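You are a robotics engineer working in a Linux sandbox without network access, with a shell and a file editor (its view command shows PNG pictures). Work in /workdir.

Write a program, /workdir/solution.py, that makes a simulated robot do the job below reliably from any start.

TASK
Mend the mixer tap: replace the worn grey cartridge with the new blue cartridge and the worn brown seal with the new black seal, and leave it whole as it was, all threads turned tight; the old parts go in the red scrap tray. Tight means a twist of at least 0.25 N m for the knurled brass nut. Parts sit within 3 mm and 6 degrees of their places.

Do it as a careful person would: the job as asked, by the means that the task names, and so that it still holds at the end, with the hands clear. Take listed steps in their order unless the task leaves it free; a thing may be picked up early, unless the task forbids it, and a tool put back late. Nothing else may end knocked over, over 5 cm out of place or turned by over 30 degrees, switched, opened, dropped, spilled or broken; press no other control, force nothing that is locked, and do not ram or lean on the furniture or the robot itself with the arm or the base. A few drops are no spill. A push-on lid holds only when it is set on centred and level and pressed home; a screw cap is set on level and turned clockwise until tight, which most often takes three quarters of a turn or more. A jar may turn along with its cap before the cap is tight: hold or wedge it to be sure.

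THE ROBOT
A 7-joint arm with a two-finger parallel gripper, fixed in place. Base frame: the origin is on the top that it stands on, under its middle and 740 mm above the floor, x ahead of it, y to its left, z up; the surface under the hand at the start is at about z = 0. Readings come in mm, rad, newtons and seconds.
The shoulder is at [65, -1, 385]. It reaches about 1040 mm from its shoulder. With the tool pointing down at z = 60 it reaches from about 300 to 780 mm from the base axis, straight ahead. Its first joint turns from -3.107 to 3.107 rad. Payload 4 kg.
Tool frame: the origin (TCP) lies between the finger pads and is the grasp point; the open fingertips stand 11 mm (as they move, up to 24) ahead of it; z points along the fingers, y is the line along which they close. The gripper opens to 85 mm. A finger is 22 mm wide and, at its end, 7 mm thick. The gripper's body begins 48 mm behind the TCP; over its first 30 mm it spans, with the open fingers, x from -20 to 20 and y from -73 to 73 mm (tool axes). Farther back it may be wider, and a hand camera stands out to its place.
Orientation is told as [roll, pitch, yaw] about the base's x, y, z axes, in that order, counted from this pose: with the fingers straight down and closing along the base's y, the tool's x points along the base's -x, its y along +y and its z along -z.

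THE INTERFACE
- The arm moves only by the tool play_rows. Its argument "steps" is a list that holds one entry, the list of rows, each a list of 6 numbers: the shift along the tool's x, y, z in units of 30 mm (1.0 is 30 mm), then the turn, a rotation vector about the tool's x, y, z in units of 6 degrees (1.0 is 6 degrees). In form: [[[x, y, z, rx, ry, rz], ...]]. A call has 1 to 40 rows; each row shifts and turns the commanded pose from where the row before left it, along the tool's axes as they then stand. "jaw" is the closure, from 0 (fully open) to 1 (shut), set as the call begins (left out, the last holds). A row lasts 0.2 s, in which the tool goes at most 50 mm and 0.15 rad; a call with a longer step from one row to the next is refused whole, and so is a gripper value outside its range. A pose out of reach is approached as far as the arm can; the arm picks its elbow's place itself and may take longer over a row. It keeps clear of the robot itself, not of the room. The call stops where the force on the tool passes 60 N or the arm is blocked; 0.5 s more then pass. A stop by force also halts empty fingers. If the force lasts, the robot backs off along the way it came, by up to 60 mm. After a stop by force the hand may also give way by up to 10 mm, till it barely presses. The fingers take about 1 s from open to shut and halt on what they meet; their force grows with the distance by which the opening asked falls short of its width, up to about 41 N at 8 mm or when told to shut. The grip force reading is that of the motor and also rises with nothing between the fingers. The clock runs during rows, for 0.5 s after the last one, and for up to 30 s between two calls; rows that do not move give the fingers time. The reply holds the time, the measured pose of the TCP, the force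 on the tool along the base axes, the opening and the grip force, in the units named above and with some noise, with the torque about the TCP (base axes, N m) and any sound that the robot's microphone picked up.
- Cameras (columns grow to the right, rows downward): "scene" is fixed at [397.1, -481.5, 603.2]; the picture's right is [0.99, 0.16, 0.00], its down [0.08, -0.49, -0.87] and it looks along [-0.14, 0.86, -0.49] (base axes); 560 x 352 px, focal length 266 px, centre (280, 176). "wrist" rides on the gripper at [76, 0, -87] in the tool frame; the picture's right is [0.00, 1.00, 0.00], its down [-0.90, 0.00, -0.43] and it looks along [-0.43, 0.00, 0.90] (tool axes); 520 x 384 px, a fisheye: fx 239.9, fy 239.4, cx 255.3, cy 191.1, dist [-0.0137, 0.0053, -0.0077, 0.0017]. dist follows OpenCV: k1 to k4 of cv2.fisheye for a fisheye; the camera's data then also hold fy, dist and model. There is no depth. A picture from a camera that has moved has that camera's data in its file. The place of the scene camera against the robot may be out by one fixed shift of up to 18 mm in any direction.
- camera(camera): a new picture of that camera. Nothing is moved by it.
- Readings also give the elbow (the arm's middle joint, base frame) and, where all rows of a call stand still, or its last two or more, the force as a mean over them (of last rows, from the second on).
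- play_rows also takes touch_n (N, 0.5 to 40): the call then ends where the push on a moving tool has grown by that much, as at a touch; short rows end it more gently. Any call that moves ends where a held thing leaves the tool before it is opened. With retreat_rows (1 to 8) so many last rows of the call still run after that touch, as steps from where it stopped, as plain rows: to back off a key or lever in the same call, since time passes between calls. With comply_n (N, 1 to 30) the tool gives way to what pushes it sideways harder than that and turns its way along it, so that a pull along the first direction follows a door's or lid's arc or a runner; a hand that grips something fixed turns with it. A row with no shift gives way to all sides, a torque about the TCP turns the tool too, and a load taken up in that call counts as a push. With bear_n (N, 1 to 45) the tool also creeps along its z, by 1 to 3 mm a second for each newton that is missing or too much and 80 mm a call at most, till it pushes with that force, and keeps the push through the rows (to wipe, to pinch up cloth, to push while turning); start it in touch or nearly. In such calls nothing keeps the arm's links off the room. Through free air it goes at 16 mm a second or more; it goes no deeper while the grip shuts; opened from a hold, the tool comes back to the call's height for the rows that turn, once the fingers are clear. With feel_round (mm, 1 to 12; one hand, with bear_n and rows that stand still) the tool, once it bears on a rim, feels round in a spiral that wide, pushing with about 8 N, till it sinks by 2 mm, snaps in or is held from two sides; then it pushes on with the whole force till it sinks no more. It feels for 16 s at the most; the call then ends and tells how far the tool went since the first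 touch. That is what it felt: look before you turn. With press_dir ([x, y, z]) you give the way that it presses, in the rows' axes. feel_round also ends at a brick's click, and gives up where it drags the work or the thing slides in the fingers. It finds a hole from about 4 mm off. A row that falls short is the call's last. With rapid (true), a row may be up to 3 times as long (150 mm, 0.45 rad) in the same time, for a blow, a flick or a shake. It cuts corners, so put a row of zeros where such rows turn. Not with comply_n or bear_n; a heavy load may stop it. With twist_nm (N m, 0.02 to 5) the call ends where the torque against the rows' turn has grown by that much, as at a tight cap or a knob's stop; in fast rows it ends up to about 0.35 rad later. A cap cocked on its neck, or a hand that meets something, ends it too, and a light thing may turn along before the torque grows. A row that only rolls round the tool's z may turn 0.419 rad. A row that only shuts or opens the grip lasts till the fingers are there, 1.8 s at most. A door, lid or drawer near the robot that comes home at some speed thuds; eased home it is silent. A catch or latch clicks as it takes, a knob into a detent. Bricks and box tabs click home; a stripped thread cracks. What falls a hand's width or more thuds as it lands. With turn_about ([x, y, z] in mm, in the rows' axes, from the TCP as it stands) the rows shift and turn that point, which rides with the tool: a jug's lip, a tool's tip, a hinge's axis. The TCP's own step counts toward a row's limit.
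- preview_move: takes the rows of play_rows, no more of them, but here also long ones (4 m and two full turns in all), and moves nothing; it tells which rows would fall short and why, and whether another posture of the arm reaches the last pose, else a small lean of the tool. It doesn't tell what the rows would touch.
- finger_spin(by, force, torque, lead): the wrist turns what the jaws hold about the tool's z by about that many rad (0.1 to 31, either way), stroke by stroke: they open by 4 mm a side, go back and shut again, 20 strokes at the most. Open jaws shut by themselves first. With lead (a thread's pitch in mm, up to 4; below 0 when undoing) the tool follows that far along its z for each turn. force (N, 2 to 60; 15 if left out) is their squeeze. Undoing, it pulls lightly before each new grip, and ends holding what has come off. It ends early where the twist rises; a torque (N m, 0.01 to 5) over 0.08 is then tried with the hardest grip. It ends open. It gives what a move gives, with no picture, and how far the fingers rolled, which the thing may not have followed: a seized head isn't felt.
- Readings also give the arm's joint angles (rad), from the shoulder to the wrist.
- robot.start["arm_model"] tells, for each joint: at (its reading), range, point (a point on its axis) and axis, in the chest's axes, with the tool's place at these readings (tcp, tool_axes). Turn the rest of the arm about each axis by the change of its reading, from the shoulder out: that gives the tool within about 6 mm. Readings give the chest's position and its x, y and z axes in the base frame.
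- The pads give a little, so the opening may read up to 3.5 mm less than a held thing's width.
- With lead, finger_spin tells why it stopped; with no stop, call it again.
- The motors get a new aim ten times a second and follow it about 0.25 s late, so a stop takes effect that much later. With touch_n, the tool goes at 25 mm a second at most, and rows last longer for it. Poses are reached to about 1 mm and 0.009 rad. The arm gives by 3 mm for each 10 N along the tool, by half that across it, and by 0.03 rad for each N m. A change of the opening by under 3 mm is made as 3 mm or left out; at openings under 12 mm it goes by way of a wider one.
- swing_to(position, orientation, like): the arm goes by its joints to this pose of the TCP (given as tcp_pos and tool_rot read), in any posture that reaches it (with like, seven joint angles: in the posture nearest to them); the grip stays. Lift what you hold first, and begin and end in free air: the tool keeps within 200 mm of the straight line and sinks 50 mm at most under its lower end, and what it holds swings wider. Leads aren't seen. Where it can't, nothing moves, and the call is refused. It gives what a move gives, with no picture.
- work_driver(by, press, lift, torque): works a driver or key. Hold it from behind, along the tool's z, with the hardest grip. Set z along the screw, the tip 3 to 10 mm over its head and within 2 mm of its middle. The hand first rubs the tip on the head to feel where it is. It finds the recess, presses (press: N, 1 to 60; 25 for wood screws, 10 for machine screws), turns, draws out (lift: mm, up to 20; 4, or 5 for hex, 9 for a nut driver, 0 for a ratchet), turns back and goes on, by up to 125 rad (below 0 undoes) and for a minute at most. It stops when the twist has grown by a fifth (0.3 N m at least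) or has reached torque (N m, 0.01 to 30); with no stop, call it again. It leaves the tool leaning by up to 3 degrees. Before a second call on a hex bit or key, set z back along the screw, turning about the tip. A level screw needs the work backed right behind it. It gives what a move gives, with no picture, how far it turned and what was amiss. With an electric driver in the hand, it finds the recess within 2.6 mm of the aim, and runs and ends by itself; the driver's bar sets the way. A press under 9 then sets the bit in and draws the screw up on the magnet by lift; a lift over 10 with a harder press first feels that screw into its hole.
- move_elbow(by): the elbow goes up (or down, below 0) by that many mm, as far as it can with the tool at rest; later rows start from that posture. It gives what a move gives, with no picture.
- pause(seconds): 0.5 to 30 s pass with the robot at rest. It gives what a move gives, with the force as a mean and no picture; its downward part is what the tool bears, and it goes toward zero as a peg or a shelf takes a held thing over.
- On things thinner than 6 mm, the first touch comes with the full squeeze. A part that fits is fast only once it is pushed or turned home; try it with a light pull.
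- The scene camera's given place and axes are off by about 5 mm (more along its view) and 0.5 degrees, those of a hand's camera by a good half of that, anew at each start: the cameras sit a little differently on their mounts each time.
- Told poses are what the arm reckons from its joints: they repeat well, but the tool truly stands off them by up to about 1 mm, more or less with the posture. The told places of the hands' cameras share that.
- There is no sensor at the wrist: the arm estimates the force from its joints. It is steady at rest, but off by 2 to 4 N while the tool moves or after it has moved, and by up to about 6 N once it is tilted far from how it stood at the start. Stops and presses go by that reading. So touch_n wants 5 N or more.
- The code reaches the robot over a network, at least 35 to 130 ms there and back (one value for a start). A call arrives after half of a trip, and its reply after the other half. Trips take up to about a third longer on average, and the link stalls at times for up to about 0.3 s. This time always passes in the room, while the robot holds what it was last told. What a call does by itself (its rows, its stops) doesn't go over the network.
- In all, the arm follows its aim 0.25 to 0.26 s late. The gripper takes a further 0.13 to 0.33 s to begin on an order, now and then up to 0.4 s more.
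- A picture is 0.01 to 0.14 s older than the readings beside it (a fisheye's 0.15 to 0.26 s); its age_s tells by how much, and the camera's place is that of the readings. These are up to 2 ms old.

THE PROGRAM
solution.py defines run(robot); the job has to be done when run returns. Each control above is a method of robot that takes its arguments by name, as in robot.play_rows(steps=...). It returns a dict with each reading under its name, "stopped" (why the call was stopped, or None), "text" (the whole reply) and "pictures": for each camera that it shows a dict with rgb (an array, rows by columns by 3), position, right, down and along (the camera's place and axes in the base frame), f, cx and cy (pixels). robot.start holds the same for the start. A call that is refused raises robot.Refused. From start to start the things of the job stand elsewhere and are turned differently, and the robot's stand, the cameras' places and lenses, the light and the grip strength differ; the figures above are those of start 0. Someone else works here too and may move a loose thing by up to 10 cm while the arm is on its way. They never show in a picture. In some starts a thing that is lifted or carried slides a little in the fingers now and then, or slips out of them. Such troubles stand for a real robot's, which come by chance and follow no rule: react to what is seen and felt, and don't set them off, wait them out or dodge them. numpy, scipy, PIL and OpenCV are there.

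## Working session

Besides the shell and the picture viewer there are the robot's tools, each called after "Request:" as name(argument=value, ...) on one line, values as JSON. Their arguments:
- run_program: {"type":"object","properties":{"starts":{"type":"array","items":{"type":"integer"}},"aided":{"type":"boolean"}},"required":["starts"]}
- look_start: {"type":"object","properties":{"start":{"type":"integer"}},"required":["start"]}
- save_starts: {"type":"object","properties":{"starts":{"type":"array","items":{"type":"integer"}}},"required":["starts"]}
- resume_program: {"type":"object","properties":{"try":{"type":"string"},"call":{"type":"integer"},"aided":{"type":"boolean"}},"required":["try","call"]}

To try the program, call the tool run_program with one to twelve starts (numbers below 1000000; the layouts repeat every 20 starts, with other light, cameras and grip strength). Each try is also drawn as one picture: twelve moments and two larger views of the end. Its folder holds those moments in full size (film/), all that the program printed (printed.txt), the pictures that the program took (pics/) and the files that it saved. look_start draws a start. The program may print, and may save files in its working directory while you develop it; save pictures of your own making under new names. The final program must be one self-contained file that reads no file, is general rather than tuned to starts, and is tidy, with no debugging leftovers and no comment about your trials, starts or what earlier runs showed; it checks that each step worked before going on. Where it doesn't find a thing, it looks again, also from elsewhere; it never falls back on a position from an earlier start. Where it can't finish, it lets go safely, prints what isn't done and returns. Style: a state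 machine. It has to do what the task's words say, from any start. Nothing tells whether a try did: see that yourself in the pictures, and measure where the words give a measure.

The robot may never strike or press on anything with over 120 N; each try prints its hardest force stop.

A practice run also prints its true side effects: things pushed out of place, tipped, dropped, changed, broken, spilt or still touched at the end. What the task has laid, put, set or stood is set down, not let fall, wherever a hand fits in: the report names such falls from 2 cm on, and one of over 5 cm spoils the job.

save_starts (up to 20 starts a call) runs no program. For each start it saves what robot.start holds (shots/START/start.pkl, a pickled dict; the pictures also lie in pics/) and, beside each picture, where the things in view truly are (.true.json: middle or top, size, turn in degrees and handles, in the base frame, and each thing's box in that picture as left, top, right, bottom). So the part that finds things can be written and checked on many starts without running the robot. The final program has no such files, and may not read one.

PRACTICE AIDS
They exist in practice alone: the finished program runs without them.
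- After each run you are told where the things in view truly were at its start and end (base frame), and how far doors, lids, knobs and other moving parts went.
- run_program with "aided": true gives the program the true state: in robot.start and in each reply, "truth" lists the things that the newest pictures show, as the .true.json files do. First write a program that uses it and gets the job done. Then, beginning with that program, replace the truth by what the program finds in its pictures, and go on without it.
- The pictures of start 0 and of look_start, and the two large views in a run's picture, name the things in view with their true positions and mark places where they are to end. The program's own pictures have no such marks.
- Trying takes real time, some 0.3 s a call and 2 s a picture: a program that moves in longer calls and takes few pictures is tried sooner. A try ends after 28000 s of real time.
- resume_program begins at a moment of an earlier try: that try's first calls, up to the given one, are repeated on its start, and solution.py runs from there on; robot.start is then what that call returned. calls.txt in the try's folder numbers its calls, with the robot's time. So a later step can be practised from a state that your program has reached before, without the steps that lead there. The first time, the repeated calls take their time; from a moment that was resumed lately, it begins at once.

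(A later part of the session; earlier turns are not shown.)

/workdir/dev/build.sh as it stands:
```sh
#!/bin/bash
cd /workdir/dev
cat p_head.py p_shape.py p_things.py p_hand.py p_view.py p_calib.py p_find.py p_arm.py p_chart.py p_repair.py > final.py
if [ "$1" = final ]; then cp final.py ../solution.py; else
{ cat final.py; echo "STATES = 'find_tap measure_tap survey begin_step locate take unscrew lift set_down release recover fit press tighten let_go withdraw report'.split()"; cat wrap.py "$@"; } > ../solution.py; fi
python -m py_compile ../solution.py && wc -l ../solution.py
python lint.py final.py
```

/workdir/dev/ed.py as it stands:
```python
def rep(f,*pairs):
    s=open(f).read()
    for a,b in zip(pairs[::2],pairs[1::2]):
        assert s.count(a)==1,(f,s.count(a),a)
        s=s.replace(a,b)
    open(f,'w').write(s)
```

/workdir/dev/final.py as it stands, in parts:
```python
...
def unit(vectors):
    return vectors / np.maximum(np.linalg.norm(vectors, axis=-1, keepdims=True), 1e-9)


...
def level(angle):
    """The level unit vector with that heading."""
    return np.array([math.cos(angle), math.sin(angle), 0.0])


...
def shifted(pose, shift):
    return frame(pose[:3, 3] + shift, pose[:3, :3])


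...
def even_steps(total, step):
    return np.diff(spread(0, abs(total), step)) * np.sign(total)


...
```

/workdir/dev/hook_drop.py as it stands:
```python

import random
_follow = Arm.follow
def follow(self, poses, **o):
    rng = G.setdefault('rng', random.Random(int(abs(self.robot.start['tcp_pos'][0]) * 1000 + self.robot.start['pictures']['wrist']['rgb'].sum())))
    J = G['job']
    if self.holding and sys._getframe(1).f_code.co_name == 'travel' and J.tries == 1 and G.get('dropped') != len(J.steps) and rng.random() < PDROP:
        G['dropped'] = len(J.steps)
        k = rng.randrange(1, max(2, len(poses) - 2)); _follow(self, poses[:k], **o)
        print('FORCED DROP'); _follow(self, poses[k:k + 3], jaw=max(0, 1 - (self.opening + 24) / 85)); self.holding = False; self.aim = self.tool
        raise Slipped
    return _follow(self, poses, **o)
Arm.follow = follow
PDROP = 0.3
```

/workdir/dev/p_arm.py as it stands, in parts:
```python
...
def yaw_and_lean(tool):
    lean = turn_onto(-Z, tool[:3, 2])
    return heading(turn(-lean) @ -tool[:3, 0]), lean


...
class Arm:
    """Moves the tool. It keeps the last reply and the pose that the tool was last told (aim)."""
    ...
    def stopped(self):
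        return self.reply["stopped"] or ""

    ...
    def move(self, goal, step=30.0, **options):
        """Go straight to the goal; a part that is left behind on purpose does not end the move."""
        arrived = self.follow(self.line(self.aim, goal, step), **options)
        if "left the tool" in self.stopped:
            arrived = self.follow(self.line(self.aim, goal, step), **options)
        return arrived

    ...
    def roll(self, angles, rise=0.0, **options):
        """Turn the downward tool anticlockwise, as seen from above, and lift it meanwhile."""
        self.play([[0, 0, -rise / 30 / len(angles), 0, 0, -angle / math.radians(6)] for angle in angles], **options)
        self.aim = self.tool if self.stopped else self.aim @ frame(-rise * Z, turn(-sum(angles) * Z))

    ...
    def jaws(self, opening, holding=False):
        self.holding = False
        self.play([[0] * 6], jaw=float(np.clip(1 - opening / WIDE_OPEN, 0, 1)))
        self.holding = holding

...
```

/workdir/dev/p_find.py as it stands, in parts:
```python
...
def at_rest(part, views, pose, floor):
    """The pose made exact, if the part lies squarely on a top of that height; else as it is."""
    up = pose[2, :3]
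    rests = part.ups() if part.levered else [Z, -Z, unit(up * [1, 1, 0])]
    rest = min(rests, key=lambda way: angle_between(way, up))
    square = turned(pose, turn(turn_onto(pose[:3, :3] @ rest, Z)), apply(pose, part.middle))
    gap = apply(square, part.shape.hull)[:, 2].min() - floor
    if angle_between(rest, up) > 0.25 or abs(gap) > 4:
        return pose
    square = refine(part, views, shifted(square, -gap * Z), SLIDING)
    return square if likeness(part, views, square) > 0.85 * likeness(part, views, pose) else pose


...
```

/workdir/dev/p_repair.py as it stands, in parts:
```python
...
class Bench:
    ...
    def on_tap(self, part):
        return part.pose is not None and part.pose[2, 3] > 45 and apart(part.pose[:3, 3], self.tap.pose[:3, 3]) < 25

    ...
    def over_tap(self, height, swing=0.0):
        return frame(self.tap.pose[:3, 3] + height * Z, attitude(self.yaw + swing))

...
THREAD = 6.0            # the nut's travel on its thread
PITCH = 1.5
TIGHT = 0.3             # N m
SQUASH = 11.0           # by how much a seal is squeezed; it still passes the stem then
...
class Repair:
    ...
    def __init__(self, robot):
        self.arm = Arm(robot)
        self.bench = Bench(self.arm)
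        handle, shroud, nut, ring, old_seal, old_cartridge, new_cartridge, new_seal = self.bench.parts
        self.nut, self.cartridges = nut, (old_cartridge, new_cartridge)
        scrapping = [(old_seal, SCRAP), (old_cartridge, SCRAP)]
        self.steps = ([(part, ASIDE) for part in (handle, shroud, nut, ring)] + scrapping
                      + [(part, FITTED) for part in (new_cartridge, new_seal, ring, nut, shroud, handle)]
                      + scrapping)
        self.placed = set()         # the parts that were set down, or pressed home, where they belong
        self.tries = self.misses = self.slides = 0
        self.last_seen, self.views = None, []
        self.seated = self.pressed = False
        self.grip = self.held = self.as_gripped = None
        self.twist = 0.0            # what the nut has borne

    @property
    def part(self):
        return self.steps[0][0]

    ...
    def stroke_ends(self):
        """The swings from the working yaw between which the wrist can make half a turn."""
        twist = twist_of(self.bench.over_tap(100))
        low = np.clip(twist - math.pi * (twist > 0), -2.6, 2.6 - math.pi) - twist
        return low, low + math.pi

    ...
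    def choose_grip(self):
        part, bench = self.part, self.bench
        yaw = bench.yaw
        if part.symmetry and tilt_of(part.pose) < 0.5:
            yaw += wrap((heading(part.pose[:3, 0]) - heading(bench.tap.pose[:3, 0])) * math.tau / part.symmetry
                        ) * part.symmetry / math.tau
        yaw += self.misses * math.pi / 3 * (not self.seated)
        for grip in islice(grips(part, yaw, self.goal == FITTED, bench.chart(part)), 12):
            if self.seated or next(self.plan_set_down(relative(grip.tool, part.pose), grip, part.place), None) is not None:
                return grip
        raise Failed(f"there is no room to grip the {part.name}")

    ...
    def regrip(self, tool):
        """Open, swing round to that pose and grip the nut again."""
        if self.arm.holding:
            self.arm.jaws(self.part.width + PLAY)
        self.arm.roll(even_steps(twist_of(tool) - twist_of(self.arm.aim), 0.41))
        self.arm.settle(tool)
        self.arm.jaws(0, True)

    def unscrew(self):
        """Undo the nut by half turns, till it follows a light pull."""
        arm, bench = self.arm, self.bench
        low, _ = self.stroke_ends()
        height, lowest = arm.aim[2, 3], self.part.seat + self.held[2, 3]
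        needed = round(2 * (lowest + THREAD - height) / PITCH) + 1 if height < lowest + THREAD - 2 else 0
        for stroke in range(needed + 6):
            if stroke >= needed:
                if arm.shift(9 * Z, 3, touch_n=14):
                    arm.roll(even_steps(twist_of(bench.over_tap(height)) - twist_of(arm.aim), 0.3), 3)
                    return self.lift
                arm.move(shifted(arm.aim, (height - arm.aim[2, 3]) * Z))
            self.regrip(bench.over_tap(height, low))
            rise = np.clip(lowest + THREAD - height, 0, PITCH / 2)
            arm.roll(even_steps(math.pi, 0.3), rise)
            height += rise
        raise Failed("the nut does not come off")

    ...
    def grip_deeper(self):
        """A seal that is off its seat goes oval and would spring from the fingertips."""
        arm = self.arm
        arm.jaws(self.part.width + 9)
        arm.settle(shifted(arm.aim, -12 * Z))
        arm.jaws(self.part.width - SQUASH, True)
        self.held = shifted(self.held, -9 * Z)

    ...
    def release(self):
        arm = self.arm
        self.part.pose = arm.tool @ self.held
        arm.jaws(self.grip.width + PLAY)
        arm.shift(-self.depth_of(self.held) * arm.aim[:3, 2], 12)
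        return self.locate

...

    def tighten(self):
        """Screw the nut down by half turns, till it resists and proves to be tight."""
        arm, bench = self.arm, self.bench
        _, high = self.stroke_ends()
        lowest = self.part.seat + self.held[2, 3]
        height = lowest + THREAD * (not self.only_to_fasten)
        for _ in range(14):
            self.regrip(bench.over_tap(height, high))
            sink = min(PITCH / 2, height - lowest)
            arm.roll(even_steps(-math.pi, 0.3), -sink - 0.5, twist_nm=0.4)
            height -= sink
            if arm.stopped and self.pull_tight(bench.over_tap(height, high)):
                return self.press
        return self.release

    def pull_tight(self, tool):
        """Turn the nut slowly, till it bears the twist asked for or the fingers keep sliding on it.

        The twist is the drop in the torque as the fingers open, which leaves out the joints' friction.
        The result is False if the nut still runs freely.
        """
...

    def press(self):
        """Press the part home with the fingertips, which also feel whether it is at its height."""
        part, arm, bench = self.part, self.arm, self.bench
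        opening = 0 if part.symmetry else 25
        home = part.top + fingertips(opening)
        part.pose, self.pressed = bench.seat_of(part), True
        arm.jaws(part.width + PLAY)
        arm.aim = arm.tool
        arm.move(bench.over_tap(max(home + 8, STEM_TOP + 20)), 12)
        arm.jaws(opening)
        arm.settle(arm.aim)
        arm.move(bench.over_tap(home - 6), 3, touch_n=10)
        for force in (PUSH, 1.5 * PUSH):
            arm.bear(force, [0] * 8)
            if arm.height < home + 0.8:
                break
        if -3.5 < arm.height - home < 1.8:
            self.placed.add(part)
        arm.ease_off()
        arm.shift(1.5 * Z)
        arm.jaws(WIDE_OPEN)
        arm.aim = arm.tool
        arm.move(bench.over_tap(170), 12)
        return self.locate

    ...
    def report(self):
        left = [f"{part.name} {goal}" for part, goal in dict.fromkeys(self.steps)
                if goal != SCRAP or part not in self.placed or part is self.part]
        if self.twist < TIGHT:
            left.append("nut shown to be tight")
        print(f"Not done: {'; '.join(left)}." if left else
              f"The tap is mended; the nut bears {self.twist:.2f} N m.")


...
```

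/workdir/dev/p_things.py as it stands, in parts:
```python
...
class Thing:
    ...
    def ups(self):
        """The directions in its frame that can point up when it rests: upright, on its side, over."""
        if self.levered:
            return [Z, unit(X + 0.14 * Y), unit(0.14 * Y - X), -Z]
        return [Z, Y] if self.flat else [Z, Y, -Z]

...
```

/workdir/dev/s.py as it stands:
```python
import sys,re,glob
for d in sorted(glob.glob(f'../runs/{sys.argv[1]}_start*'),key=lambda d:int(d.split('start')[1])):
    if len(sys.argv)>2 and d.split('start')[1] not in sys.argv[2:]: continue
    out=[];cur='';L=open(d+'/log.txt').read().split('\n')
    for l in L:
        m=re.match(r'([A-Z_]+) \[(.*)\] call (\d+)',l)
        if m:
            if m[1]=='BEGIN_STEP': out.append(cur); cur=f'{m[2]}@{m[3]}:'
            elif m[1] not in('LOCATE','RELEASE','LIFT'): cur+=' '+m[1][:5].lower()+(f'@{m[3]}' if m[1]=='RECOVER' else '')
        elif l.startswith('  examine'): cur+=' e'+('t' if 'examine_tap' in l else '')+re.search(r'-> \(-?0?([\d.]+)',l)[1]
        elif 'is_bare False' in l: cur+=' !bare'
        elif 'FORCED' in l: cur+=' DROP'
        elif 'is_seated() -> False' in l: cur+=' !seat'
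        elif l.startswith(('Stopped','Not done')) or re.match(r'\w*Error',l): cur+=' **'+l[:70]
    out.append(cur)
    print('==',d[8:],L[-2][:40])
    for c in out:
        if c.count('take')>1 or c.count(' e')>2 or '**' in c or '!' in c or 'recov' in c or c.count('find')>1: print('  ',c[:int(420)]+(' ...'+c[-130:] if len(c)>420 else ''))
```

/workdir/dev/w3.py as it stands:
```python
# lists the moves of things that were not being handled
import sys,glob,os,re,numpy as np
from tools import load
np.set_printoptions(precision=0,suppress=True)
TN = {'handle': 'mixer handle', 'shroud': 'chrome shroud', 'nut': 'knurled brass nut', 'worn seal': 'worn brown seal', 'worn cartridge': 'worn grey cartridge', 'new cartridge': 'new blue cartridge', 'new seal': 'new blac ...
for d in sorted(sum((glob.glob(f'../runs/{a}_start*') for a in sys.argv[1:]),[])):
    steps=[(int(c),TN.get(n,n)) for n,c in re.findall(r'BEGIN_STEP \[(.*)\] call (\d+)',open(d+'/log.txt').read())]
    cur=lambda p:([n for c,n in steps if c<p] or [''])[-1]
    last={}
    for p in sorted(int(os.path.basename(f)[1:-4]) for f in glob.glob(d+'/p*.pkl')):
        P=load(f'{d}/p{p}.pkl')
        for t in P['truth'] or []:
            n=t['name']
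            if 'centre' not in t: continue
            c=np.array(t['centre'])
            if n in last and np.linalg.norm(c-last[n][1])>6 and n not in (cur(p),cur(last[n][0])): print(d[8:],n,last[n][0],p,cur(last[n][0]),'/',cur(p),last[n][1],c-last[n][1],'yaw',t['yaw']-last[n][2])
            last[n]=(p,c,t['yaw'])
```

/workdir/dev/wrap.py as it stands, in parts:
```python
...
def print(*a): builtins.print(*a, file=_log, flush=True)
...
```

```bash
cd /workdir/dev; sed 's/q \[[^]]*\]//; s/Tz [-0-9.]*//; s/play_//' ../runs/026*/log.txt | awk '/^PRESS \[new seal/{p=1} /^LOCATE/{p=0} p' | cut -c1-160; ./build.sh
```

```text
PRESS [new seal] call 276 t 424.1
    .277  1 {'jaw': 0.45} t 425.9 [  0.4  -1.3 126.5] L0.8 F [0.9, -0.4, 0.4]  w 47.2  
    .278  2  t 426.8 [ -2.   -1.7 142.4] L0.9 F [0.6, -0.5, -0.5]  w 47.2  
    .279  1 {'jaw': 0.71} t 428.1 [ -1.9  -1.6 142.3] L0.9 F [0.1, -0.5, -0.6]  w 25.2  
    .280  1  t 428.9 [ -0.4  -1.1 144.6] L0.1 F [-1.1, -1.4, 0.1]  w 25.2  
    .281  1  t 429.6 [  0.2   0.4 144.9] L0.1 F [-0.4, -0.6, 0.2]  w 25.2  
    .282  12 {'touch_n': 10} t 431.6 [  0.3   0.8 134.5] L0.2 F [0.8, -1.1, 1.6]  w 25.2  stopped in row 7: the force on the tool changed by as much as was aske
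    .283  8 {'bear_n': 30.0} t 433.7 [  0.8   1.3 114.4] L0.3 F [-5.2, -3.3, 21.7]  w 25.9  
    .284  3  t 435.0 [  0.7   1.5 114.7] L0.0 F [0.9, -0.6, 3.1]  w 25.2  stopped in row 3: the held thing left the tool; the commanded pose is 
    .285  1  t 435.7 [  0.4   1.6 115.6] L0.0 F [-0.3, 0.0, 0.1]  w 25.2  
    .286  1 {'jaw': 0.0} t 437.5 [  0.5   1.7 115.6] L0.0 F [-0.2, -0.1, 0.1]  w 85.1  
    .287  5  t 439.0 [  0.3   0.1 170.5] L0.1 F [1.3, -0.6, -2.0]  w 85.1  
1794 ../solution.py
unused globals set()
unused attrs set()
long lines [558, 683, 832, 1004, 1049, 1209, 1324, 1326, 1366, 1375, 1408, 1428, 1444, 1448, 1532, 1600]
```

Request:
run_program(starts=[4,15,10,11,12,13,16,18], aided=true)

```text
start 4: the program ran to its end; ended at 822 s after 561 calls; force stops 0; side effects: none; picture: runs/027_start4/film.png
truly, at the start (base frame, mm): new blue cartridge middle [610.0, 397.0, 40.0], turned -137.0 degrees; new black seal middle [652.0, 437.0, 8.0], turned -137.0 degrees; chrome shroud middle [526.0, 194.0, 87.0], turned -131.0 degrees; mixer handle middle [503.0, 215.0, 119.0], turned -131.0 degrees; red scrap tray top [386.0, 65.0, 4.0], turned -131.0 degrees
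truly, at the end (base frame, mm): chrome shroud middle [526.0, 195.0, 87.0], turned -161.0 degrees; mixer handle middle [503.0, 215.0, 119.0], turned -131.0 degrees; worn grey cartridge middle [379.0, 32.0, 40.0], turned -124.0 degrees; worn brown seal middle [398.0, 81.0, 8.0], turned -124.0 degrees; red scrap tray top [386.0, 65.0, 4.0], turned -131.0 degrees; red scrap tray middle [386.0, 65.0, 8.0], turned -131.0 degrees
left 0

start 15: the program ran to its end; ended at 955 s after 612 calls; force stops 0; side effects: none; picture: runs/027_start15/film.png
truly, at the start (base frame, mm): new blue cartridge middle [170.0, -235.0, 40.0], turned -69.0 degrees; new black seal middle [150.0, -181.0, 8.0], turned -69.0 degrees; chrome shroud middle [401.0, -294.0, 87.0], turned -51.0 degrees; mixer handle middle [376.0, -313.0, 119.0], turned -51.0 degrees; red scrap tray top [504.0, -454.0, 4.0], turned -51.0 degrees; spares tray middle [160.0, -207.0, 8.0], turned -69.0 degrees
truly, at the end (base frame, mm): chrome shroud middle [402.0, -294.0, 87.0], turned -50.0 degrees; mixer handle middle [377.0, -313.0, 119.0], turned -52.0 degrees; worn grey cartridge middle [529.0, -461.0, 40.0], turned -53.0 degrees; worn brown seal middle [491.0, -430.0, 8.0], turned -50.0 degrees; red scrap tray top [504.0, -455.0, 4.0], turned -51.0 degrees; red scrap tray middle [504.0, -455.0, 8.0], turned -51.0 degrees; tap leaflet middle [509.0, -138.0, 133.0], turned -55.0 degrees
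left 0

start 10: the program ran to its end; ended at 844 s after 549 calls; force stops 0; side effects: none; picture: runs/027_start10/film.png
truly, at the start (base frame, mm): new blue cartridge middle [412.0, 22.0, 40.0], turned -19.0 degrees; new black seal middle [357.0, 41.0, 8.0], turned -19.0 degrees; chrome shroud middle [554.0, 164.0, 87.0], turned -6.0 degrees; mixer handle middle [551.0, 132.0, 119.0], turned -6.0 degrees; red scrap tray top [741.0, 124.0, 4.0], turned -6.0 degrees; spares tray middle [384.0, 32.0, 8.0], turned -19.0 degrees; red scrap tray middle [741.0, 124.0, 8.0], turned -6.0 degrees
truly, at the end (base frame, mm): chrome shroud middle [555.0, 163.0, 87.0], turned -7.0 degrees; mixer handle middle [550.0, 133.0, 119.0], turned -6.0 degrees; worn grey cartridge middle [750.0, 111.0, 40.0], turned -7.0 degrees; worn brown seal middle [715.0, 142.0, 8.0], turned -1.0 degrees; red scrap tray top [741.0, 124.0, 4.0], turned -6.0 degrees; red scrap tray middle [741.0, 124.0, 8.0], turned -6.0 degrees
left 0

start 11: the program ran to its end; ended at 813 s after 536 calls; force stops 0; side effects: none; picture: runs/027_start11/film.png
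truly, at the start (base frame, mm): new blue cartridge middle [397.0, 165.0, 40.0], turned 24.0 degrees; new black seal middle [344.0, 141.0, 8.0], turned 24.0 degrees; chrome shroud middle [522.0, 253.0, 87.0], turned 0.0 degrees; mixer handle middle [523.0, 222.0, 119.0], turned 0.0 degrees; red scrap tray top [713.0, 234.0, 4.0], turned 0.0 degrees; tap leaflet middle [431.0, 508.0, 133.0], turned 18.0 degrees; spares tray middle [370.0, 153.0, 8.0], turned 24.0 degrees
truly, at the end (base frame, mm): chrome shroud middle [522.0, 254.0, 87.0], turned -6.0 degrees; mixer handle middle [523.0, 222.0, 119.0], turned 1.0 degrees; worn grey cartridge middle [733.0, 223.0, 40.0], turned 0.0 degrees; worn brown seal middle [693.0, 248.0, 8.0], turned -4.0 degrees; red scrap tray top [714.0, 235.0, 4.0], turned 0.0 degrees; red scrap tray middle [714.0, 235.0, 8.0], turned 0.0 degrees
left 0

start 12: the program ran to its end; ended at 774 s after 521 calls; force stops 0; side effects: none; picture: runs/027_start12/film.png
truly, at the start (base frame, mm): new blue cartridge middle [302.0, 248.0, 40.0], turned 27.0 degrees; new black seal middle [250.0, 222.0, 8.0], turned 27.0 degrees; chrome shroud middle [486.0, 328.0, 87.0], turned 5.0 degrees; mixer handle middle [489.0, 297.0, 119.0], turned 5.0 degrees; red scrap tray top [677.0, 326.0, 4.0], turned 5.0 degrees
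truly, at the end (base frame, mm): chrome shroud middle [485.0, 328.0, 87.0], turned 28.0 degrees; mixer handle middle [490.0, 297.0, 119.0], turned 6.0 degrees; worn grey cartridge middle [699.0, 316.0, 40.0], turned 5.0 degrees; worn brown seal middle [656.0, 337.0, 8.0], turned 5.0 degrees; red scrap tray top [678.0, 326.0, 4.0], turned 5.0 degrees; red scrap tray middle [678.0, 326.0, 8.0], turned 5.0 degrees
left 0

start 13: the program ran to its end; ended at 773 s after 528 calls; force stops 0; side effects: none; picture: runs/027_start13/film.png
truly, at the start (base frame, mm): new blue cartridge middle [406.0, 114.0, 40.0], turned -20.0 degrees; new black seal middle [351.0, 134.0, 8.0], turned -20.0 degrees; chrome shroud middle [502.0, 279.0, 87.0], turned 1.0 degrees; mixer handle middle [503.0, 248.0, 119.0], turned 1.0 degrees; red scrap tray top [692.0, 263.0, 4.0], turned 1.0 degrees; tap leaflet middle [430.0, 523.0, 133.0], turned -8.0 degrees; basin mixer box middle [6.0, 529.0, 30.0], turned 4.0 degrees
truly, at the end (base frame, mm): chrome shroud middle [503.0, 280.0, 87.0], turned 34.0 degrees; mixer handle middle [503.0, 248.0, 119.0], turned 1.0 degrees; worn grey cartridge middle [701.0, 254.0, 40.0], turned -1.0 degrees; worn brown seal middle [659.0, 271.0, 8.0], turned 18.0 degrees; red scrap tray top [693.0, 264.0, 4.0], turned 1.0 degrees; red scrap tray middle [693.0, 264.0, 8.0], turned 1.0 degrees
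left 0

start 16: the program ran to its end; ended at 845 s after 571 calls; force stops 0; side effects: none; picture: runs/027_start16/film.png
truly, at the start (base frame, mm): new blue cartridge middle [401.0, -51.0, 40.0], turned -28.0 degrees; new black seal middle [350.0, -23.0, 8.0], turned -28.0 degrees; chrome shroud middle [562.0, -149.0, 87.0], turned -39.0 degrees; mixer handle middle [543.0, -173.0, 119.0], turned -39.0 degrees; red scrap tray top [698.0, -283.0, 4.0], turned -39.0 degrees; tap leaflet middle [784.0, -34.0, 133.0], turned -22.0 degrees; spares tray middle [375.0, -37.0, 8.0], turned -28.0 degrees
truly, at the end (base frame, mm): chrome shroud middle [561.0, -148.0, 87.0], turned -9.0 degrees; mixer handle middle [543.0, -174.0, 119.0], turned -39.0 degrees; worn grey cartridge middle [725.0, -283.0, 40.0], turned -39.0 degrees; worn brown seal middle [688.0, -257.0, 8.0], turned -41.0 degrees; red scrap tray top [699.0, -283.0, 4.0], turned -38.0 degrees; red scrap tray middle [699.0, -283.0, 8.0], turned -38.0 degrees; tap leaflet middle [784.0, -34.0, 133.0], turned -22.0 degrees
left 0

start 18: the program ran to its end; ended at 850 s after 533 calls; force stops 0; side effects: none; picture: runs/027_start18/film.png
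truly, at the start (base frame, mm): new blue cartridge middle [352.0, 211.0, 40.0], turned 39.0 degrees; new black seal middle [307.0, 174.0, 8.0], turned 39.0 degrees; chrome shroud middle [526.0, 240.0, 87.0], turned 0.0 degrees; mixer handle middle [526.0, 209.0, 119.0], turned 0.0 degrees; red scrap tray top [716.0, 221.0, 4.0], turned 0.0 degrees; tap leaflet middle [436.0, 518.0, 133.0], turned -7.0 degrees; basin mixer box middle [36.0, 499.0, 30.0], turned 3.0 degrees; spares tray middle [329.0, 192.0, 8.0], turned 39.0 degrees
truly, at the end (base frame, mm): chrome shroud middle [527.0, 241.0, 87.0], turned 31.0 degrees; mixer handle middle [527.0, 209.0, 119.0], turned 1.0 degrees; worn grey cartridge middle [737.0, 213.0, 40.0], turned -2.0 degrees; worn brown seal middle [695.0, 234.0, 8.0], turned -5.0 degrees; red scrap tray top [717.0, 221.0, 4.0], turned 0.0 degrees; red scrap tray middle [717.0, 221.0, 8.0], turned 0.0 degrees
left 0
```

```bash
cd /workdir/dev; python s.py 027; python w3.py 027
```

```text
== 027_start4 The tap is mended; the nut bears 0.50 N 
   worn seal@169: take recov@183 !seat et.44 take set_d e.44
   nut@353: e.38 take fit recov@369 e.37 take fit tight press
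== 027_start10 The tap is mended; the nut bears 0.46 N 
   worn seal@175: take recov@188 !seat et.46 take set_d e.41
== 027_start11 The tap is mended; the nut bears 0.32 N 
== 027_start12 The tap is mended; the nut bears 0.38 N 
== 027_start13 The tap is mended; the nut bears 0.35 N 
   worn seal@172: take recov@186 !seat et.41 take set_d e.44
== 027_start15 Not done: nut shown to be tight.
   worn seal@174: take recov@187 !seat et.37 take set_d e.42
   worn cartridge@221: !seat et.26 take set_d e.29
   new seal@287: e.61 take set_d e.64 take fit press
   @611: withd repor **Not done: nut shown to be tight.
== 027_start16 The tap is mended; the nut bears 0.48 N 
   worn seal@173: take recov@187 !seat et.39 take set_d e.45
   nut@355: e.43 take e.00 e.44 take fit tight press
   handle@499: e.64 take set_d e.60 take fit press
== 027_start18 The tap is mended; the nut bears 0.31 N 
```

```bash
cd /workdir/runs; for d in 027_*; do echo $d $(grep -A1 "twist_nm': 1.5}" $d/log.txt | grep -o "Tz [-0-9.]*\|stopped" | sed 's/Tz //' | tr '\n' ' '); done; f() { sed 's/q \[[^]]*\]//; s/play_//' $1/log.txt | awk "/^    \\.$2 /{p=1} /^    \\.$3 /{exit} p" | cut -c1-170; }; f 027_start4 363 371; f 027_start10 183 191; grep -n -A22 "^TIGHTEN" 027_start15/log.txt | head -1; grep "twist_nm" 027_start15/log.txt | sed 's/play_//' | cut -c1-170 | head -14
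```

```text
027_start10 0.24 0.17 -0.02 0.05 0.52 0.08 0.44 -0.02
027_start11 0.32 0.05 0.26 -0.01 0.14 -0.07 0.23 -0.05 0.31 -0.01
027_start12 0.04 -0.11 0.29 -0.09
027_start13 0.45 -0.03 0.51 0.16
027_start15 0.26 0.16 0.09 -0.02 0.22 0.09 -0.02 0.03 0.01 -0.06 0.04 -0.1 0.24 0.04 0.13 0.06 0.19 0.08 0.11 -0.05 0.21 0.06 0.26 0.04 0.28 0.15 0.34 0.15
027_start16 0.44 0.04 0.51 0.03
027_start18 0.23 0.01 0.25 -0.01 0.36 0.11 0.37 0.14 0.22 -0.01 0.34 0.1 0.32 0.01
027_start4 0.46 0.07 0.7 0.2
    .363  1  t 528.8 [  17.6 -150.8   69.7] L0.2 F [-1.9, -1.0, -0.1] Tz 0.17 w 59.3  
    T [  17.5 -151.3   16. ] tilt 0 yaw 60.0 [0.0, 32.0]
   L[take] nut 0.55 <[  17.8 -150.6    0. ] tilt 0 yaw 133>
    .365  9 {'touch_n': 12} t 531.5 [  16.9 -150.5   29.6] L0.2 F [-1.7, -0.8, 1.1] Tz 0.16 w 59.3  
    .366  1 {'jaw': 1.0} t 533.4 [  17.1 -150.5   29.9] L0.2 F [-2.1, -0.9, 1.2] Tz 0.19 w 44.1  
LIFT [nut] call 366 t 533.4
    .367  1  t 534.1 [  17.1 -150.5   29.9] L0.2 F [-2.1, -0.9, 1.0] Tz 0.18 w 44.1  
    T [  16.9 -150.6   16. ] tilt 0 yaw 60.0 [0.0, 32.0]
  fit_in_hand() -> ([0.52, 0.14, 0.0] 0.44) p368 0.1s
FIT [nut] call 368 t 534.1
    .369  18  t 535.8 [  16.1 -142.8  108.2] L0.2 F [-2.2, 0.5, -0.7] Tz 0.14 w 33.1  stopped in row 5: the held thing left the tool; the commanded pose is 
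RECOVER [nut] call 369 t 535.8
The nut has slipped out of the fingers.
    .370  1 {'jaw': 0.31} t 537.6 [  16.1 -142.6  108.2] L0.1 F [-2.2, 0.3, -1.0] Tz 0.12 w 58.9  
    .183  1 {'jaw': 1.0} t 293.1 [  0.3   0.1 107.5] L0.1 F [0.1, -1.0, 1.1] Tz 0.05 w 32.9  
LIFT [worn seal] call 183 t 293.1
    .184  6  t 295.0 [ -0.5  -0.9 129.3] L0.2 F [-4.1, 1.1, -11.9] Tz -0.08 w 32.9  
    .185  1 {'jaw': 0.51} t 296.1 [  0.6  -0.4 130.1] L0.1 F [-1.5, 0.6, 0.0] Tz 0.05 w 42.1  
    .186  1  t 296.9 [  0.4  -0.5 117.2] L0.2 F [-1.6, -0.2, 1.4] Tz 0.24 w 42.1  
    .187  1 {'jaw': 0.74} t 298.1 [ -0.1  -0.2 117.4] L0.2 F [-1.1, 0.0, 0.9] Tz 0.14 w 32.9  
    .188  4  t 299.5 [  0.4   0.1 148.1] L0.2 F [-0.8, -1.7, -2.1] Tz 0.02 w 23.2  stopped in row 4: the held thing left the tool; the commanded pose is 
RECOVER [worn seal] call 188 t 299.5
The worn seal has slipped out of the fingers.
    .189  1 {'jaw': 0.45} t 300.9 [  0.2   0.  148. ] L0.2 F [-0.9, -1.7, -2.0] Tz 0.01 w 46.7  
    .190  2  t 301.9 [  0.6   0.3 197.9] L0.1 F [-0.2, 1.1, 0.4] Tz -0.02 w 46.7  
584:TIGHTEN [nut] call 405 t 565.9
    .410  11 {'twist_nm': 0.4} t 575.6 [ -0.4   0.4 103.2] L0.1 F [-2.7, -0.8, 1.2] Tz 0.13 w 44.9 q [ 0.1  0.5 -1.7] 
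    .415  11 {'twist_nm': 0.4} t 586.2 [ -0.3   0.1 102.8] L0.3 F [-2.5, -1.0, -0.1] Tz 0.15 w 44.4 q [ 0.   0.5 -1.7] 
    .420  11 {'twist_nm': 0.4} t 595.7 [ -0.2   0.5 102.1] L0.2 F [-0.5, 2.0, 1.5] Tz 0.11 w 44.4 q [ 0.1  0.5 -1.6] 
    .425  11 {'twist_nm': 0.4} t 605.6 [ -0.3   0.2 101.7] L0.2 F [-1.6, 0.3, -1.0] Tz 0.18 w 44.4 q [ 0.1  0.5 -1.6] 
    .431  11 {'twist_nm': 0.4} t 618.3 [ -0.3   0.2 100.4] L0.2 F [-0.2, -0.3, -0.6] Tz 0.08 w 44.4 q [ 0.1  0.5 -1.6] 
    .436  11 {'twist_nm': 0.4} t 627.9 [-0.2  0.3 99.3] L0.1 F [0.7, -0.6, 1.0] Tz 0.13 w 44.4 q [ 0.1  0.5 -1.6] 
    .441  11 {'twist_nm': 0.4} t 637.4 [-0.2 -0.4 98.5] L0.4 F [0.9, 0.0, 1.5] Tz 0.09 w 44.4 q [ 0.1  0.5 -1.6] 
    .446  11 {'twist_nm': 0.4} t 646.9 [-0.   0.2 98.6] L0.2 F [0.5, -1.3, 1.1] Tz 0.04 w 43.9 q [ 0.1  0.5 -1.6] 
    .451  11 {'twist_nm': 0.4} t 654.6 [-0.8 -1.1 98.5] L0.3 F [-1.4, -1.9, 0.0] Tz -0.37 w 43.9 q [-0.7  0.7  0.4] stopped in row 3: the torque grew by the amount asked;
    .457  36 {'twist_nm': 1.5} t 669.1 [-0.4  0.8 97.5] L0.0 F [0.2, 0.3, 1.0] Tz 0.26 w 44.4 q [-0.8  0.8  0.3] 
    .461  36 {'twist_nm': 1.5} t 680.6 [-0.2  0.9 97.5] L0.1 F [0.0, -0.1, 0.4] Tz 0.09 w 44.4 q [-0.8  0.8  0.3] 
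    .466  36 {'twist_nm': 1.5} t 693.0 [-0.5 -0.6 97.7] L0.1 F [0.2, -0.2, 0.0] Tz 0.22 w 44.4 q [-0.9  0.9  0.3] 
    .470  36 {'twist_nm': 1.5} t 704.9 [-0.5 -0.6 97.6] L0.1 F [-0.4, 1.8, 0.8] Tz -0.02 w 44.4 q [-1.   0.9  0.2] 
    .475  11 {'twist_nm': 0.4} t 710.1 [-0.4 -0.2 98. ] L0.4 F [-0.5, -1.6, 0.9] Tz -0.11 w 44.4 q [-1.1  1.1  0.4] stopped in row 2: the torque grew by the amount asked;
```

```bash
cd /workdir/runs; for d in 027_* 024_start4 024_start9 025_start17; do echo $d $(grep -B1 "L\[is_seated\] nut" $d/log.txt | grep -o "yaw [-0-9.]* \[.*" | tr '\n' ' ') "| held:" $(awk '/^FIT \[nut/{p=1} p&&/^    T/{print $(NF-2); p=0}' $d/log.txt); done; grep -h "stopped in row 3: the torque" 027_start15/log.txt | head -1 | cut -c100-; sed 's/play_//' 027_start15/log.txt | awk '/^    \.442 /{p=1} /^    \.459 /{exit} p' | cut -c1-150
```

```text
027_start10 yaw -6.0 [69.0, 101.0] yaw -9.0 [69.0, 101.0] | held: -4.0
027_start11 yaw 0.0 [69.0, 101.0] yaw 169.0 [69.0, 101.0] | held: 179.0
027_start12 yaw 5.0 [69.0, 101.0] yaw 25.0 [69.0, 101.0] | held: 35.0
027_start13 yaw 1.0 [69.0, 101.0] yaw -7.0 [69.0, 101.0] | held: 2.0
027_start15 yaw -51.0 [69.0, 101.0] yaw -60.0 [69.0, 101.0] | held: -47.0
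027_start16 yaw -39.0 [69.0, 101.0] yaw -49.0 [69.0, 101.0] | held: -34.0
027_start18 yaw 0.0 [69.0, 101.0] yaw -10.0 [69.0, 101.0] | held: 2.0
027_start4 yaw -131.0 [69.0, 101.0] yaw 32.0 [69.0, 101.0] | held: 60.0 60.0
024_start4 yaw -131.0 [69.0, 101.0] yaw 53.0 [69.0, 101.0] yaw -132.0 [69.0, 101.0] yaw 4.0 [69.0, 101.0] | held: 49.0 -122.0 37.0
024_start9 yaw 42.0 [69.0, 101.0] yaw 29.0 [69.0, 101.0] | held: 43.0
025_start17 yaw -4.0 [69.0, 101.0] yaw -12.0 [69.0, 101.0] | held: 0.0
.9 q [-0.7  0.7  0.4] stopped in row 3: the torque grew by the amount asked; the commanded p
    .442  1 {'jaw': 0.31} t 638.5 [ 0.2 -0.2 98.7] L0.3 F [1.0, 0.1, 0.9] Tz -0.08 w 59.5 q [ 0.1  0.5 -1.6] 
    .443  8  t 641.5 [ 0.4  0.2 98.5] L0.3 F [0.1, -0.5, 1.4] Tz 0.05 w 59.5 q [-0.9  0.8  0.5] 
    .444  1  t 642.2 [ 0.1  0.  99.7] L0.2 F [1.5, -0.2, 2.2] Tz 0.08 w 59.5 q [-0.9  0.8  0.5] 
    .445  1 {'jaw': 1.0} t 644.1 [-0.4  0.1 99.8] L0.2 F [1.9, -0.6, 1.3] Tz 0.06 w 44.4 q [-0.9  0.8  0.5] 
    .446  11 {'twist_nm': 0.4} t 646.9 [-0.   0.2 98.6] L0.2 F [0.5, -1.3, 1.1] Tz 0.04 w 43.9 q [ 0.1  0.5 -1.6] 
    .447  1 {'jaw': 0.31} t 648.1 [-0.   0.2 98.6] L0.2 F [1.3, -2.1, 0.4] Tz -0.07 w 59.2 q [ 0.1  0.5 -1.6] 
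    .448  8  t 651.0 [ 0.3 -0.2 98.4] L0.2 F [1.0, -1.3, 0.7] Tz 0.02 w 59.2 q [-0.9  0.8  0.5] 
    .449  1  t 651.8 [ 0.1 -0.2 98.5] L0.1 F [1.0, -1.1, 0.8] Tz 0.03 w 59.2 q [-0.9  0.8  0.5] 
    .450  1 {'jaw': 1.0} t 653.6 [-0.3 -0.1 98.7] L0.1 F [-1.5, -1.3, 1.3] Tz -0.11 w 43.9 q [-0.9  0.8  0.5] 
    .451  11 {'twist_nm': 0.4} t 654.6 [-0.8 -1.1 98.5] L0.3 F [-1.4, -1.9, 0.0] Tz -0.37 w 43.9 q [-0.7  0.7  0.4] stopped in row 3: the torque grew 
    .452  1 {'jaw': 0.31} t 655.8 [-0.1 -0.3 98.5] L0.3 F [0.4, -0.7, 1.5] Tz 0.1 w 59.5 q [-0.7  0.7  0.4] 
    .453  1  t 657.3 [-1.9  0.4 98.4] L0.3 F [-0.2, -0.2, 0.9] Tz 0.05 w 59.5 q [-0.9  0.8  0.5] 
    .454  1  t 658.8 [ 0.3  0.6 98.7] L0.2 F [1.0, -0.1, -0.4] Tz 0.05 w 59.5 q [-0.9  0.9  0.5] 
    .455  1  t 659.5 [ 0.2  0.8 97.6] L0.4 F [-0.3, -0.6, 0.1] Tz -0.06 w 59.5 q [-0.9  0.9  0.5] 
    .456  1 {'jaw': 1.0} t 661.4 [-0.5  0.8 97.7] L0.2 F [0.6, 0.7, 1.8] Tz 0.12 w 44.4 q [-0.9  0.9  0.5] 
    .457  36 {'twist_nm': 1.5} t 669.1 [-0.4  0.8 97.5] L0.0 F [0.2, 0.3, 1.0] Tz 0.26 w 44.4 q [-0.8  0.8  0.3] 
    .458  1 {'jaw': 0.31} t 670.2 [-0.4  0.8 97.5] L0.0 F [0.2, 0.3, 0.2] Tz 0.16 w 59.5 q [-0.8  0.8  0.3] 
```

```bash
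cd /workdir/dev; cat > hook_nut.py <<'E'

def run(robot):
    class P:
        start = robot.pause(seconds=0.5); Refused = robot.Refused; play_rows = staticmethod(robot.play_rows)
    arm = Arm(P); robot.camera(camera='wrist')
    def say(tag):
        t = [t for t in arm.reply.get('truth') or [] if 'nut' in t['name']]
        print(f"{tag}: tool {math.degrees(yaw_and_lean(arm.tool)[0]):.1f} nut {t and t[0]['yaw']} Tz {arm.reply['ft_torque'][2]} {arm.stopped[:18]}")
    high = arm.aim; say('start')
    arm.roll(even_steps(-2.8, .3), -1); say('fast')
    for k in range(14): arm.roll([-.05]); say('step')
    def regrip(shut=True):
        arm.jaws(59); arm.move(shifted(high, -Z))
        if shut: arm.jaws(0)
    regrip(); arm.roll(-np.linspace(.012, .002, 36)); say('slow')
    for th in (.25, .3, .35, .4, .5, .6):
        regrip(); arm.roll([-.03] * 14, twist_nm=th); say(f'th{th}')
    regrip(); arm.roll(-np.linspace(.12, .002, 20)); say('medium')
    regrip(); arm.roll(-np.linspace(.3, .002, 16)); say('fast decel')
    regrip(); arm.roll([-.3] * 10, twist_nm=.4); say('fast stop')
    regrip(); arm.roll([-.3] * 10, twist_nm=.4); say('fast stop')
    regrip(); arm.roll(-np.linspace(.12, .002, 20)); say('medium')
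    for th in (.1, .15, .2, .25):
        regrip(False); arm.roll([-.03] * 14, twist_nm=th); say(f'free th{th}')
    regrip(False)
    for tq in (.35, .6):
        arm.reply = robot.finger_spin(by=1.0, torque=tq, lead=1.5, force=40); say('spin'); print(arm.reply['text'][-330:].replace('\n', ' | '))
E
./build.sh hook_nut.py | head -1
```

```text
1821 ../solution.pyException ignored on flushing sys.stdout:
BrokenPipeError: [Errno 32] Broken pipe
```

Request:
resume_program(try="027_start15", call=445, aided=true)

```text
start 15: the program ran to its end; ended at 794 s after 81 calls; force stops 0; side effects: none; picture: runs/028_start15/film.png
truly, at the start (base frame, mm): new blue cartridge middle [170.0, -235.0, 40.0], turned -69.0 degrees; new black seal middle [150.0, -181.0, 8.0], turned -69.0 degrees; chrome shroud middle [401.0, -294.0, 87.0], turned -51.0 degrees; mixer handle middle [376.0, -313.0, 119.0], turned -51.0 degrees; red scrap tray top [504.0, -454.0, 4.0], turned -51.0 degrees; spares tray middle [160.0, -207.0, 8.0], turned -69.0 degrees
truly, at the end (base frame, mm): new blue cartridge middle [401.0, -294.0, 89.0], turned -52.0 degrees; chrome shroud middle [272.0, -397.0, 19.0], turned -50.0 degrees; mixer handle middle [307.0, -242.0, 13.0], turned 8.0 degrees; knurled brass nut middle [401.0, -294.0, 85.0], turned -58.0 degrees; worn grey cartridge middle [529.0, -461.0, 40.0], turned -53.0 degrees; worn brown seal middle [491.0, -430.0, 8.0], turned -50.0 degrees; red scrap tray top [504.0, -455.0, 4.0], turned -51.0 degrees; tap leaflet middle [509.0, -138.0, 133.0], turned -55.0 degrees; red scrap tray middle [504.0, -455.0, 8.0], turned -51.0 degrees; spares tray middle [159.0, -207.0, 8.0], turned -69.0 degrees
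```

```bash
cat /workdir/runs/028*/log.txt
```

```text
start: tool -140.8 nut [] Tz 0.04 
fast: tool 58.4 nut -22.0 Tz 0.22 
step: tool 56.1 nut -24.0 Tz 0.08 
step: tool 53.3 nut -27.0 Tz 0.08 
step: tool 50.5 nut -30.0 Tz 0.02 
step: tool 47.3 nut -33.0 Tz 0.04 
step: tool 44.8 nut -35.0 Tz 0.17 
step: tool 41.8 nut -38.0 Tz 0.15 
step: tool 39.1 nut -41.0 Tz 0.11 
step: tool 36.4 nut -44.0 Tz 0.15 
step: tool 33.5 nut -46.0 Tz 0.3 
step: tool 30.9 nut -49.0 Tz 0.37 
step: tool 28.0 nut -52.0 Tz 0.4 
step: tool 25.1 nut -53.0 Tz 0.48 
step: tool 22.8 nut -55.0 Tz 0.68 
step: tool 20.4 nut -57.0 Tz 0.92 
slow: tool -155.0 nut -57.0 Tz 0.25 
th0.25: tool -140.7 nut -57.0 Tz -0.15 stopped in row 2: 
th0.3: tool -140.7 nut -57.0 Tz 0.0 stopped in row 2: 
th0.35: tool -141.1 nut -57.0 Tz 0.0 stopped in row 2: 
th0.4: tool -140.4 nut -57.0 Tz -0.13 stopped in row 2: 
th0.5: tool -140.8 nut -57.0 Tz -0.24 stopped in row 2: 
th0.6: tool -163.9 nut -57.0 Tz 0.57 
medium: tool 149.9 nut -58.0 Tz 0.37 
fast decel: tool 81.5 nut -58.0 Tz 0.47 
fast stop: tool -142.4 nut -58.0 Tz -0.16 stopped in row 2: 
fast stop: tool 149.9 nut -58.0 Tz -0.37 stopped in row 5: 
medium: tool 150.7 nut -58.0 Tz 0.72 
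free th0.1: tool -143.7 nut -58.0 Tz -0.01 stopped in row 3: 
free th0.15: tool -165.1 nut -58.0 Tz 0.04 
free th0.2: tool -165.1 nut -58.0 Tz -0.01 
free th0.25: tool -165.1 nut -58.0 Tz 0.09 
spin: tool -140.3 nut -58.0 Tz 0.0 the twist at the w
, -0.04, 0.0] | width: 66.5 | finger_force: 0.0 | joint angles: [-1.058, 0.867, -0.527, 1.836, 0.702, 0.634, 0.791] | elbow: [211.0, -281.1, 659.1] | chest position: [-0.0, 0.0, 384.8] | chest axes: [[1.0, 0.0, 0.0], [0.0, 1.0, 0.0], [0.0, 0.0, 1.0]] | fingers rolled: 0.0 | strokes: 2 | stopped: the twist at the wrist rose to the torque asked for
spin: tool 162.5 nut -58.0 Tz 0.06 
1.1, 0.6] | mean force: [0.41, -0.61, 0.76] | ft_torque: [-0.05, 0.09, 0.06] | width: 66.0 | finger_force: 0.1 | joint angles: [-0.827, 0.794, -0.166, 1.847, 0.237, 0.522, 0.197] | elbow: [259.2, -223.9, 679.9] | chest position: [-0.0, 0.0, 384.8] | chest axes: [[1.0, 0.0, 0.0], [0.0, 1.0, 0.0], [0.0, 0.0, 1.0]] | fingers rolled: 0.995 | strokes: 1
```

```bash
cd /workdir/dev; python - <<'E'
from ed import rep
s=open('p_repair.py').read(); a=s.index('    def tighten(self)'); b=s.index('    def press(self)')
s=s[:a]+'''    def tighten(self):
        """Screw the nut down by half turns; once it resists, a slow turn has to meet the twist again."""
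        arm, bench = self.arm, self.bench
        _, high = self.stroke_ends()
        lowest = self.part.seat + self.held[2, 3]
        height = lowest + THREAD * (not self.only_to_fasten)
        for _ in range(16):
            self.regrip(bench.over_tap(height, high))
            sink = min(PITCH / 2, height - lowest)
            arm.roll(even_steps(-math.pi, 0.3), -sink - 0.5, twist_nm=1.1 * TIGHT)
            height -= sink
            if arm.stopped:
                self.regrip(bench.over_tap(height, high))
                arm.roll(even_steps(-0.6, 0.04), twist_nm=TIGHT)
                self.tight = "torque" in arm.stopped
                if self.tight:
                    break
        return self.press

'''+s[b:]
open('p_repair.py','w').write(s)
rep('p_repair.py',"TIGHT = 0.3             # N m","TIGHT = 0.35            # N m, with a margin over the 0.25 asked for",
"        self.twist = 0.0            # what the nut has borne\n","",
"self.seated = self.pressed = False","self.seated = self.pressed = self.tight = False",
'''        if self.twist < TIGHT:
            left.append("nut shown to be tight")
        print(f"Not done: {'; '.join(left)}." if left else
              f"The tap is mended; the nut bears {self.twist:.2f} N m.")
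''','''        if not self.tight:
            left.append("nut shown to be tight")
        print(f"Not done: {'; '.join(left)}." if left else "The tap is mended.")
''',
"        arm.jaws(self.part.width - SQUASH, True)\n","        arm.jaws(0, True)\n",
"        low, _ = self.stroke_ends()\n","        low, _ = self.stroke_ends()\n        self.tight = False\n",
"        yaw = bench.yaw\n","        yaw = self.yaws.get(part, bench.yaw) if not (part.symmetry or bench.on_tap(part)) else bench.yaw\n",
"        self.part.pose = arm.tool @ self.held\n","        self.part.pose, self.yaws[self.part] = arm.tool @ self.held, yaw_and_lean(arm.aim)[0]\n",
"        self.tries = self.misses = self.slides = 0\n        self.last_seen, self.views","        self.yaws = {}              # the hand's yaw as it set each part down\n        self.tries = self.misses = self.slides = 0\n        self.last_seen, self.views")
rep('p_things.py',"return [Z, unit(X + 0.14 * Y), unit(0.14 * Y - X), -Z]","return [Z, *(level(-roll) for roll in np.linspace(-0.14, math.pi + 0.14, 5)), -Z]")
rep('p_find.py','''    rests = part.ups() if part.levered else [Z, -Z, unit(up * [1, 1, 0])]
    rest = min(rests, key''','''    rest = min([Z, -Z, unit(up * [1, 1, 0])], key''')
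rep('hook_drop.py',"PDROP = 0.3","PDROP = 0.25")
E
./build.sh hook_drop.py
```

```text
1793 ../solution.py
unused globals {'X'}
unused attrs set()
long lines [558, 682, 831, 1003, 1048, 1208, 1323, 1325, 1365, 1374, 1407, 1427, 1443, 1447, 1532, 1600]
```

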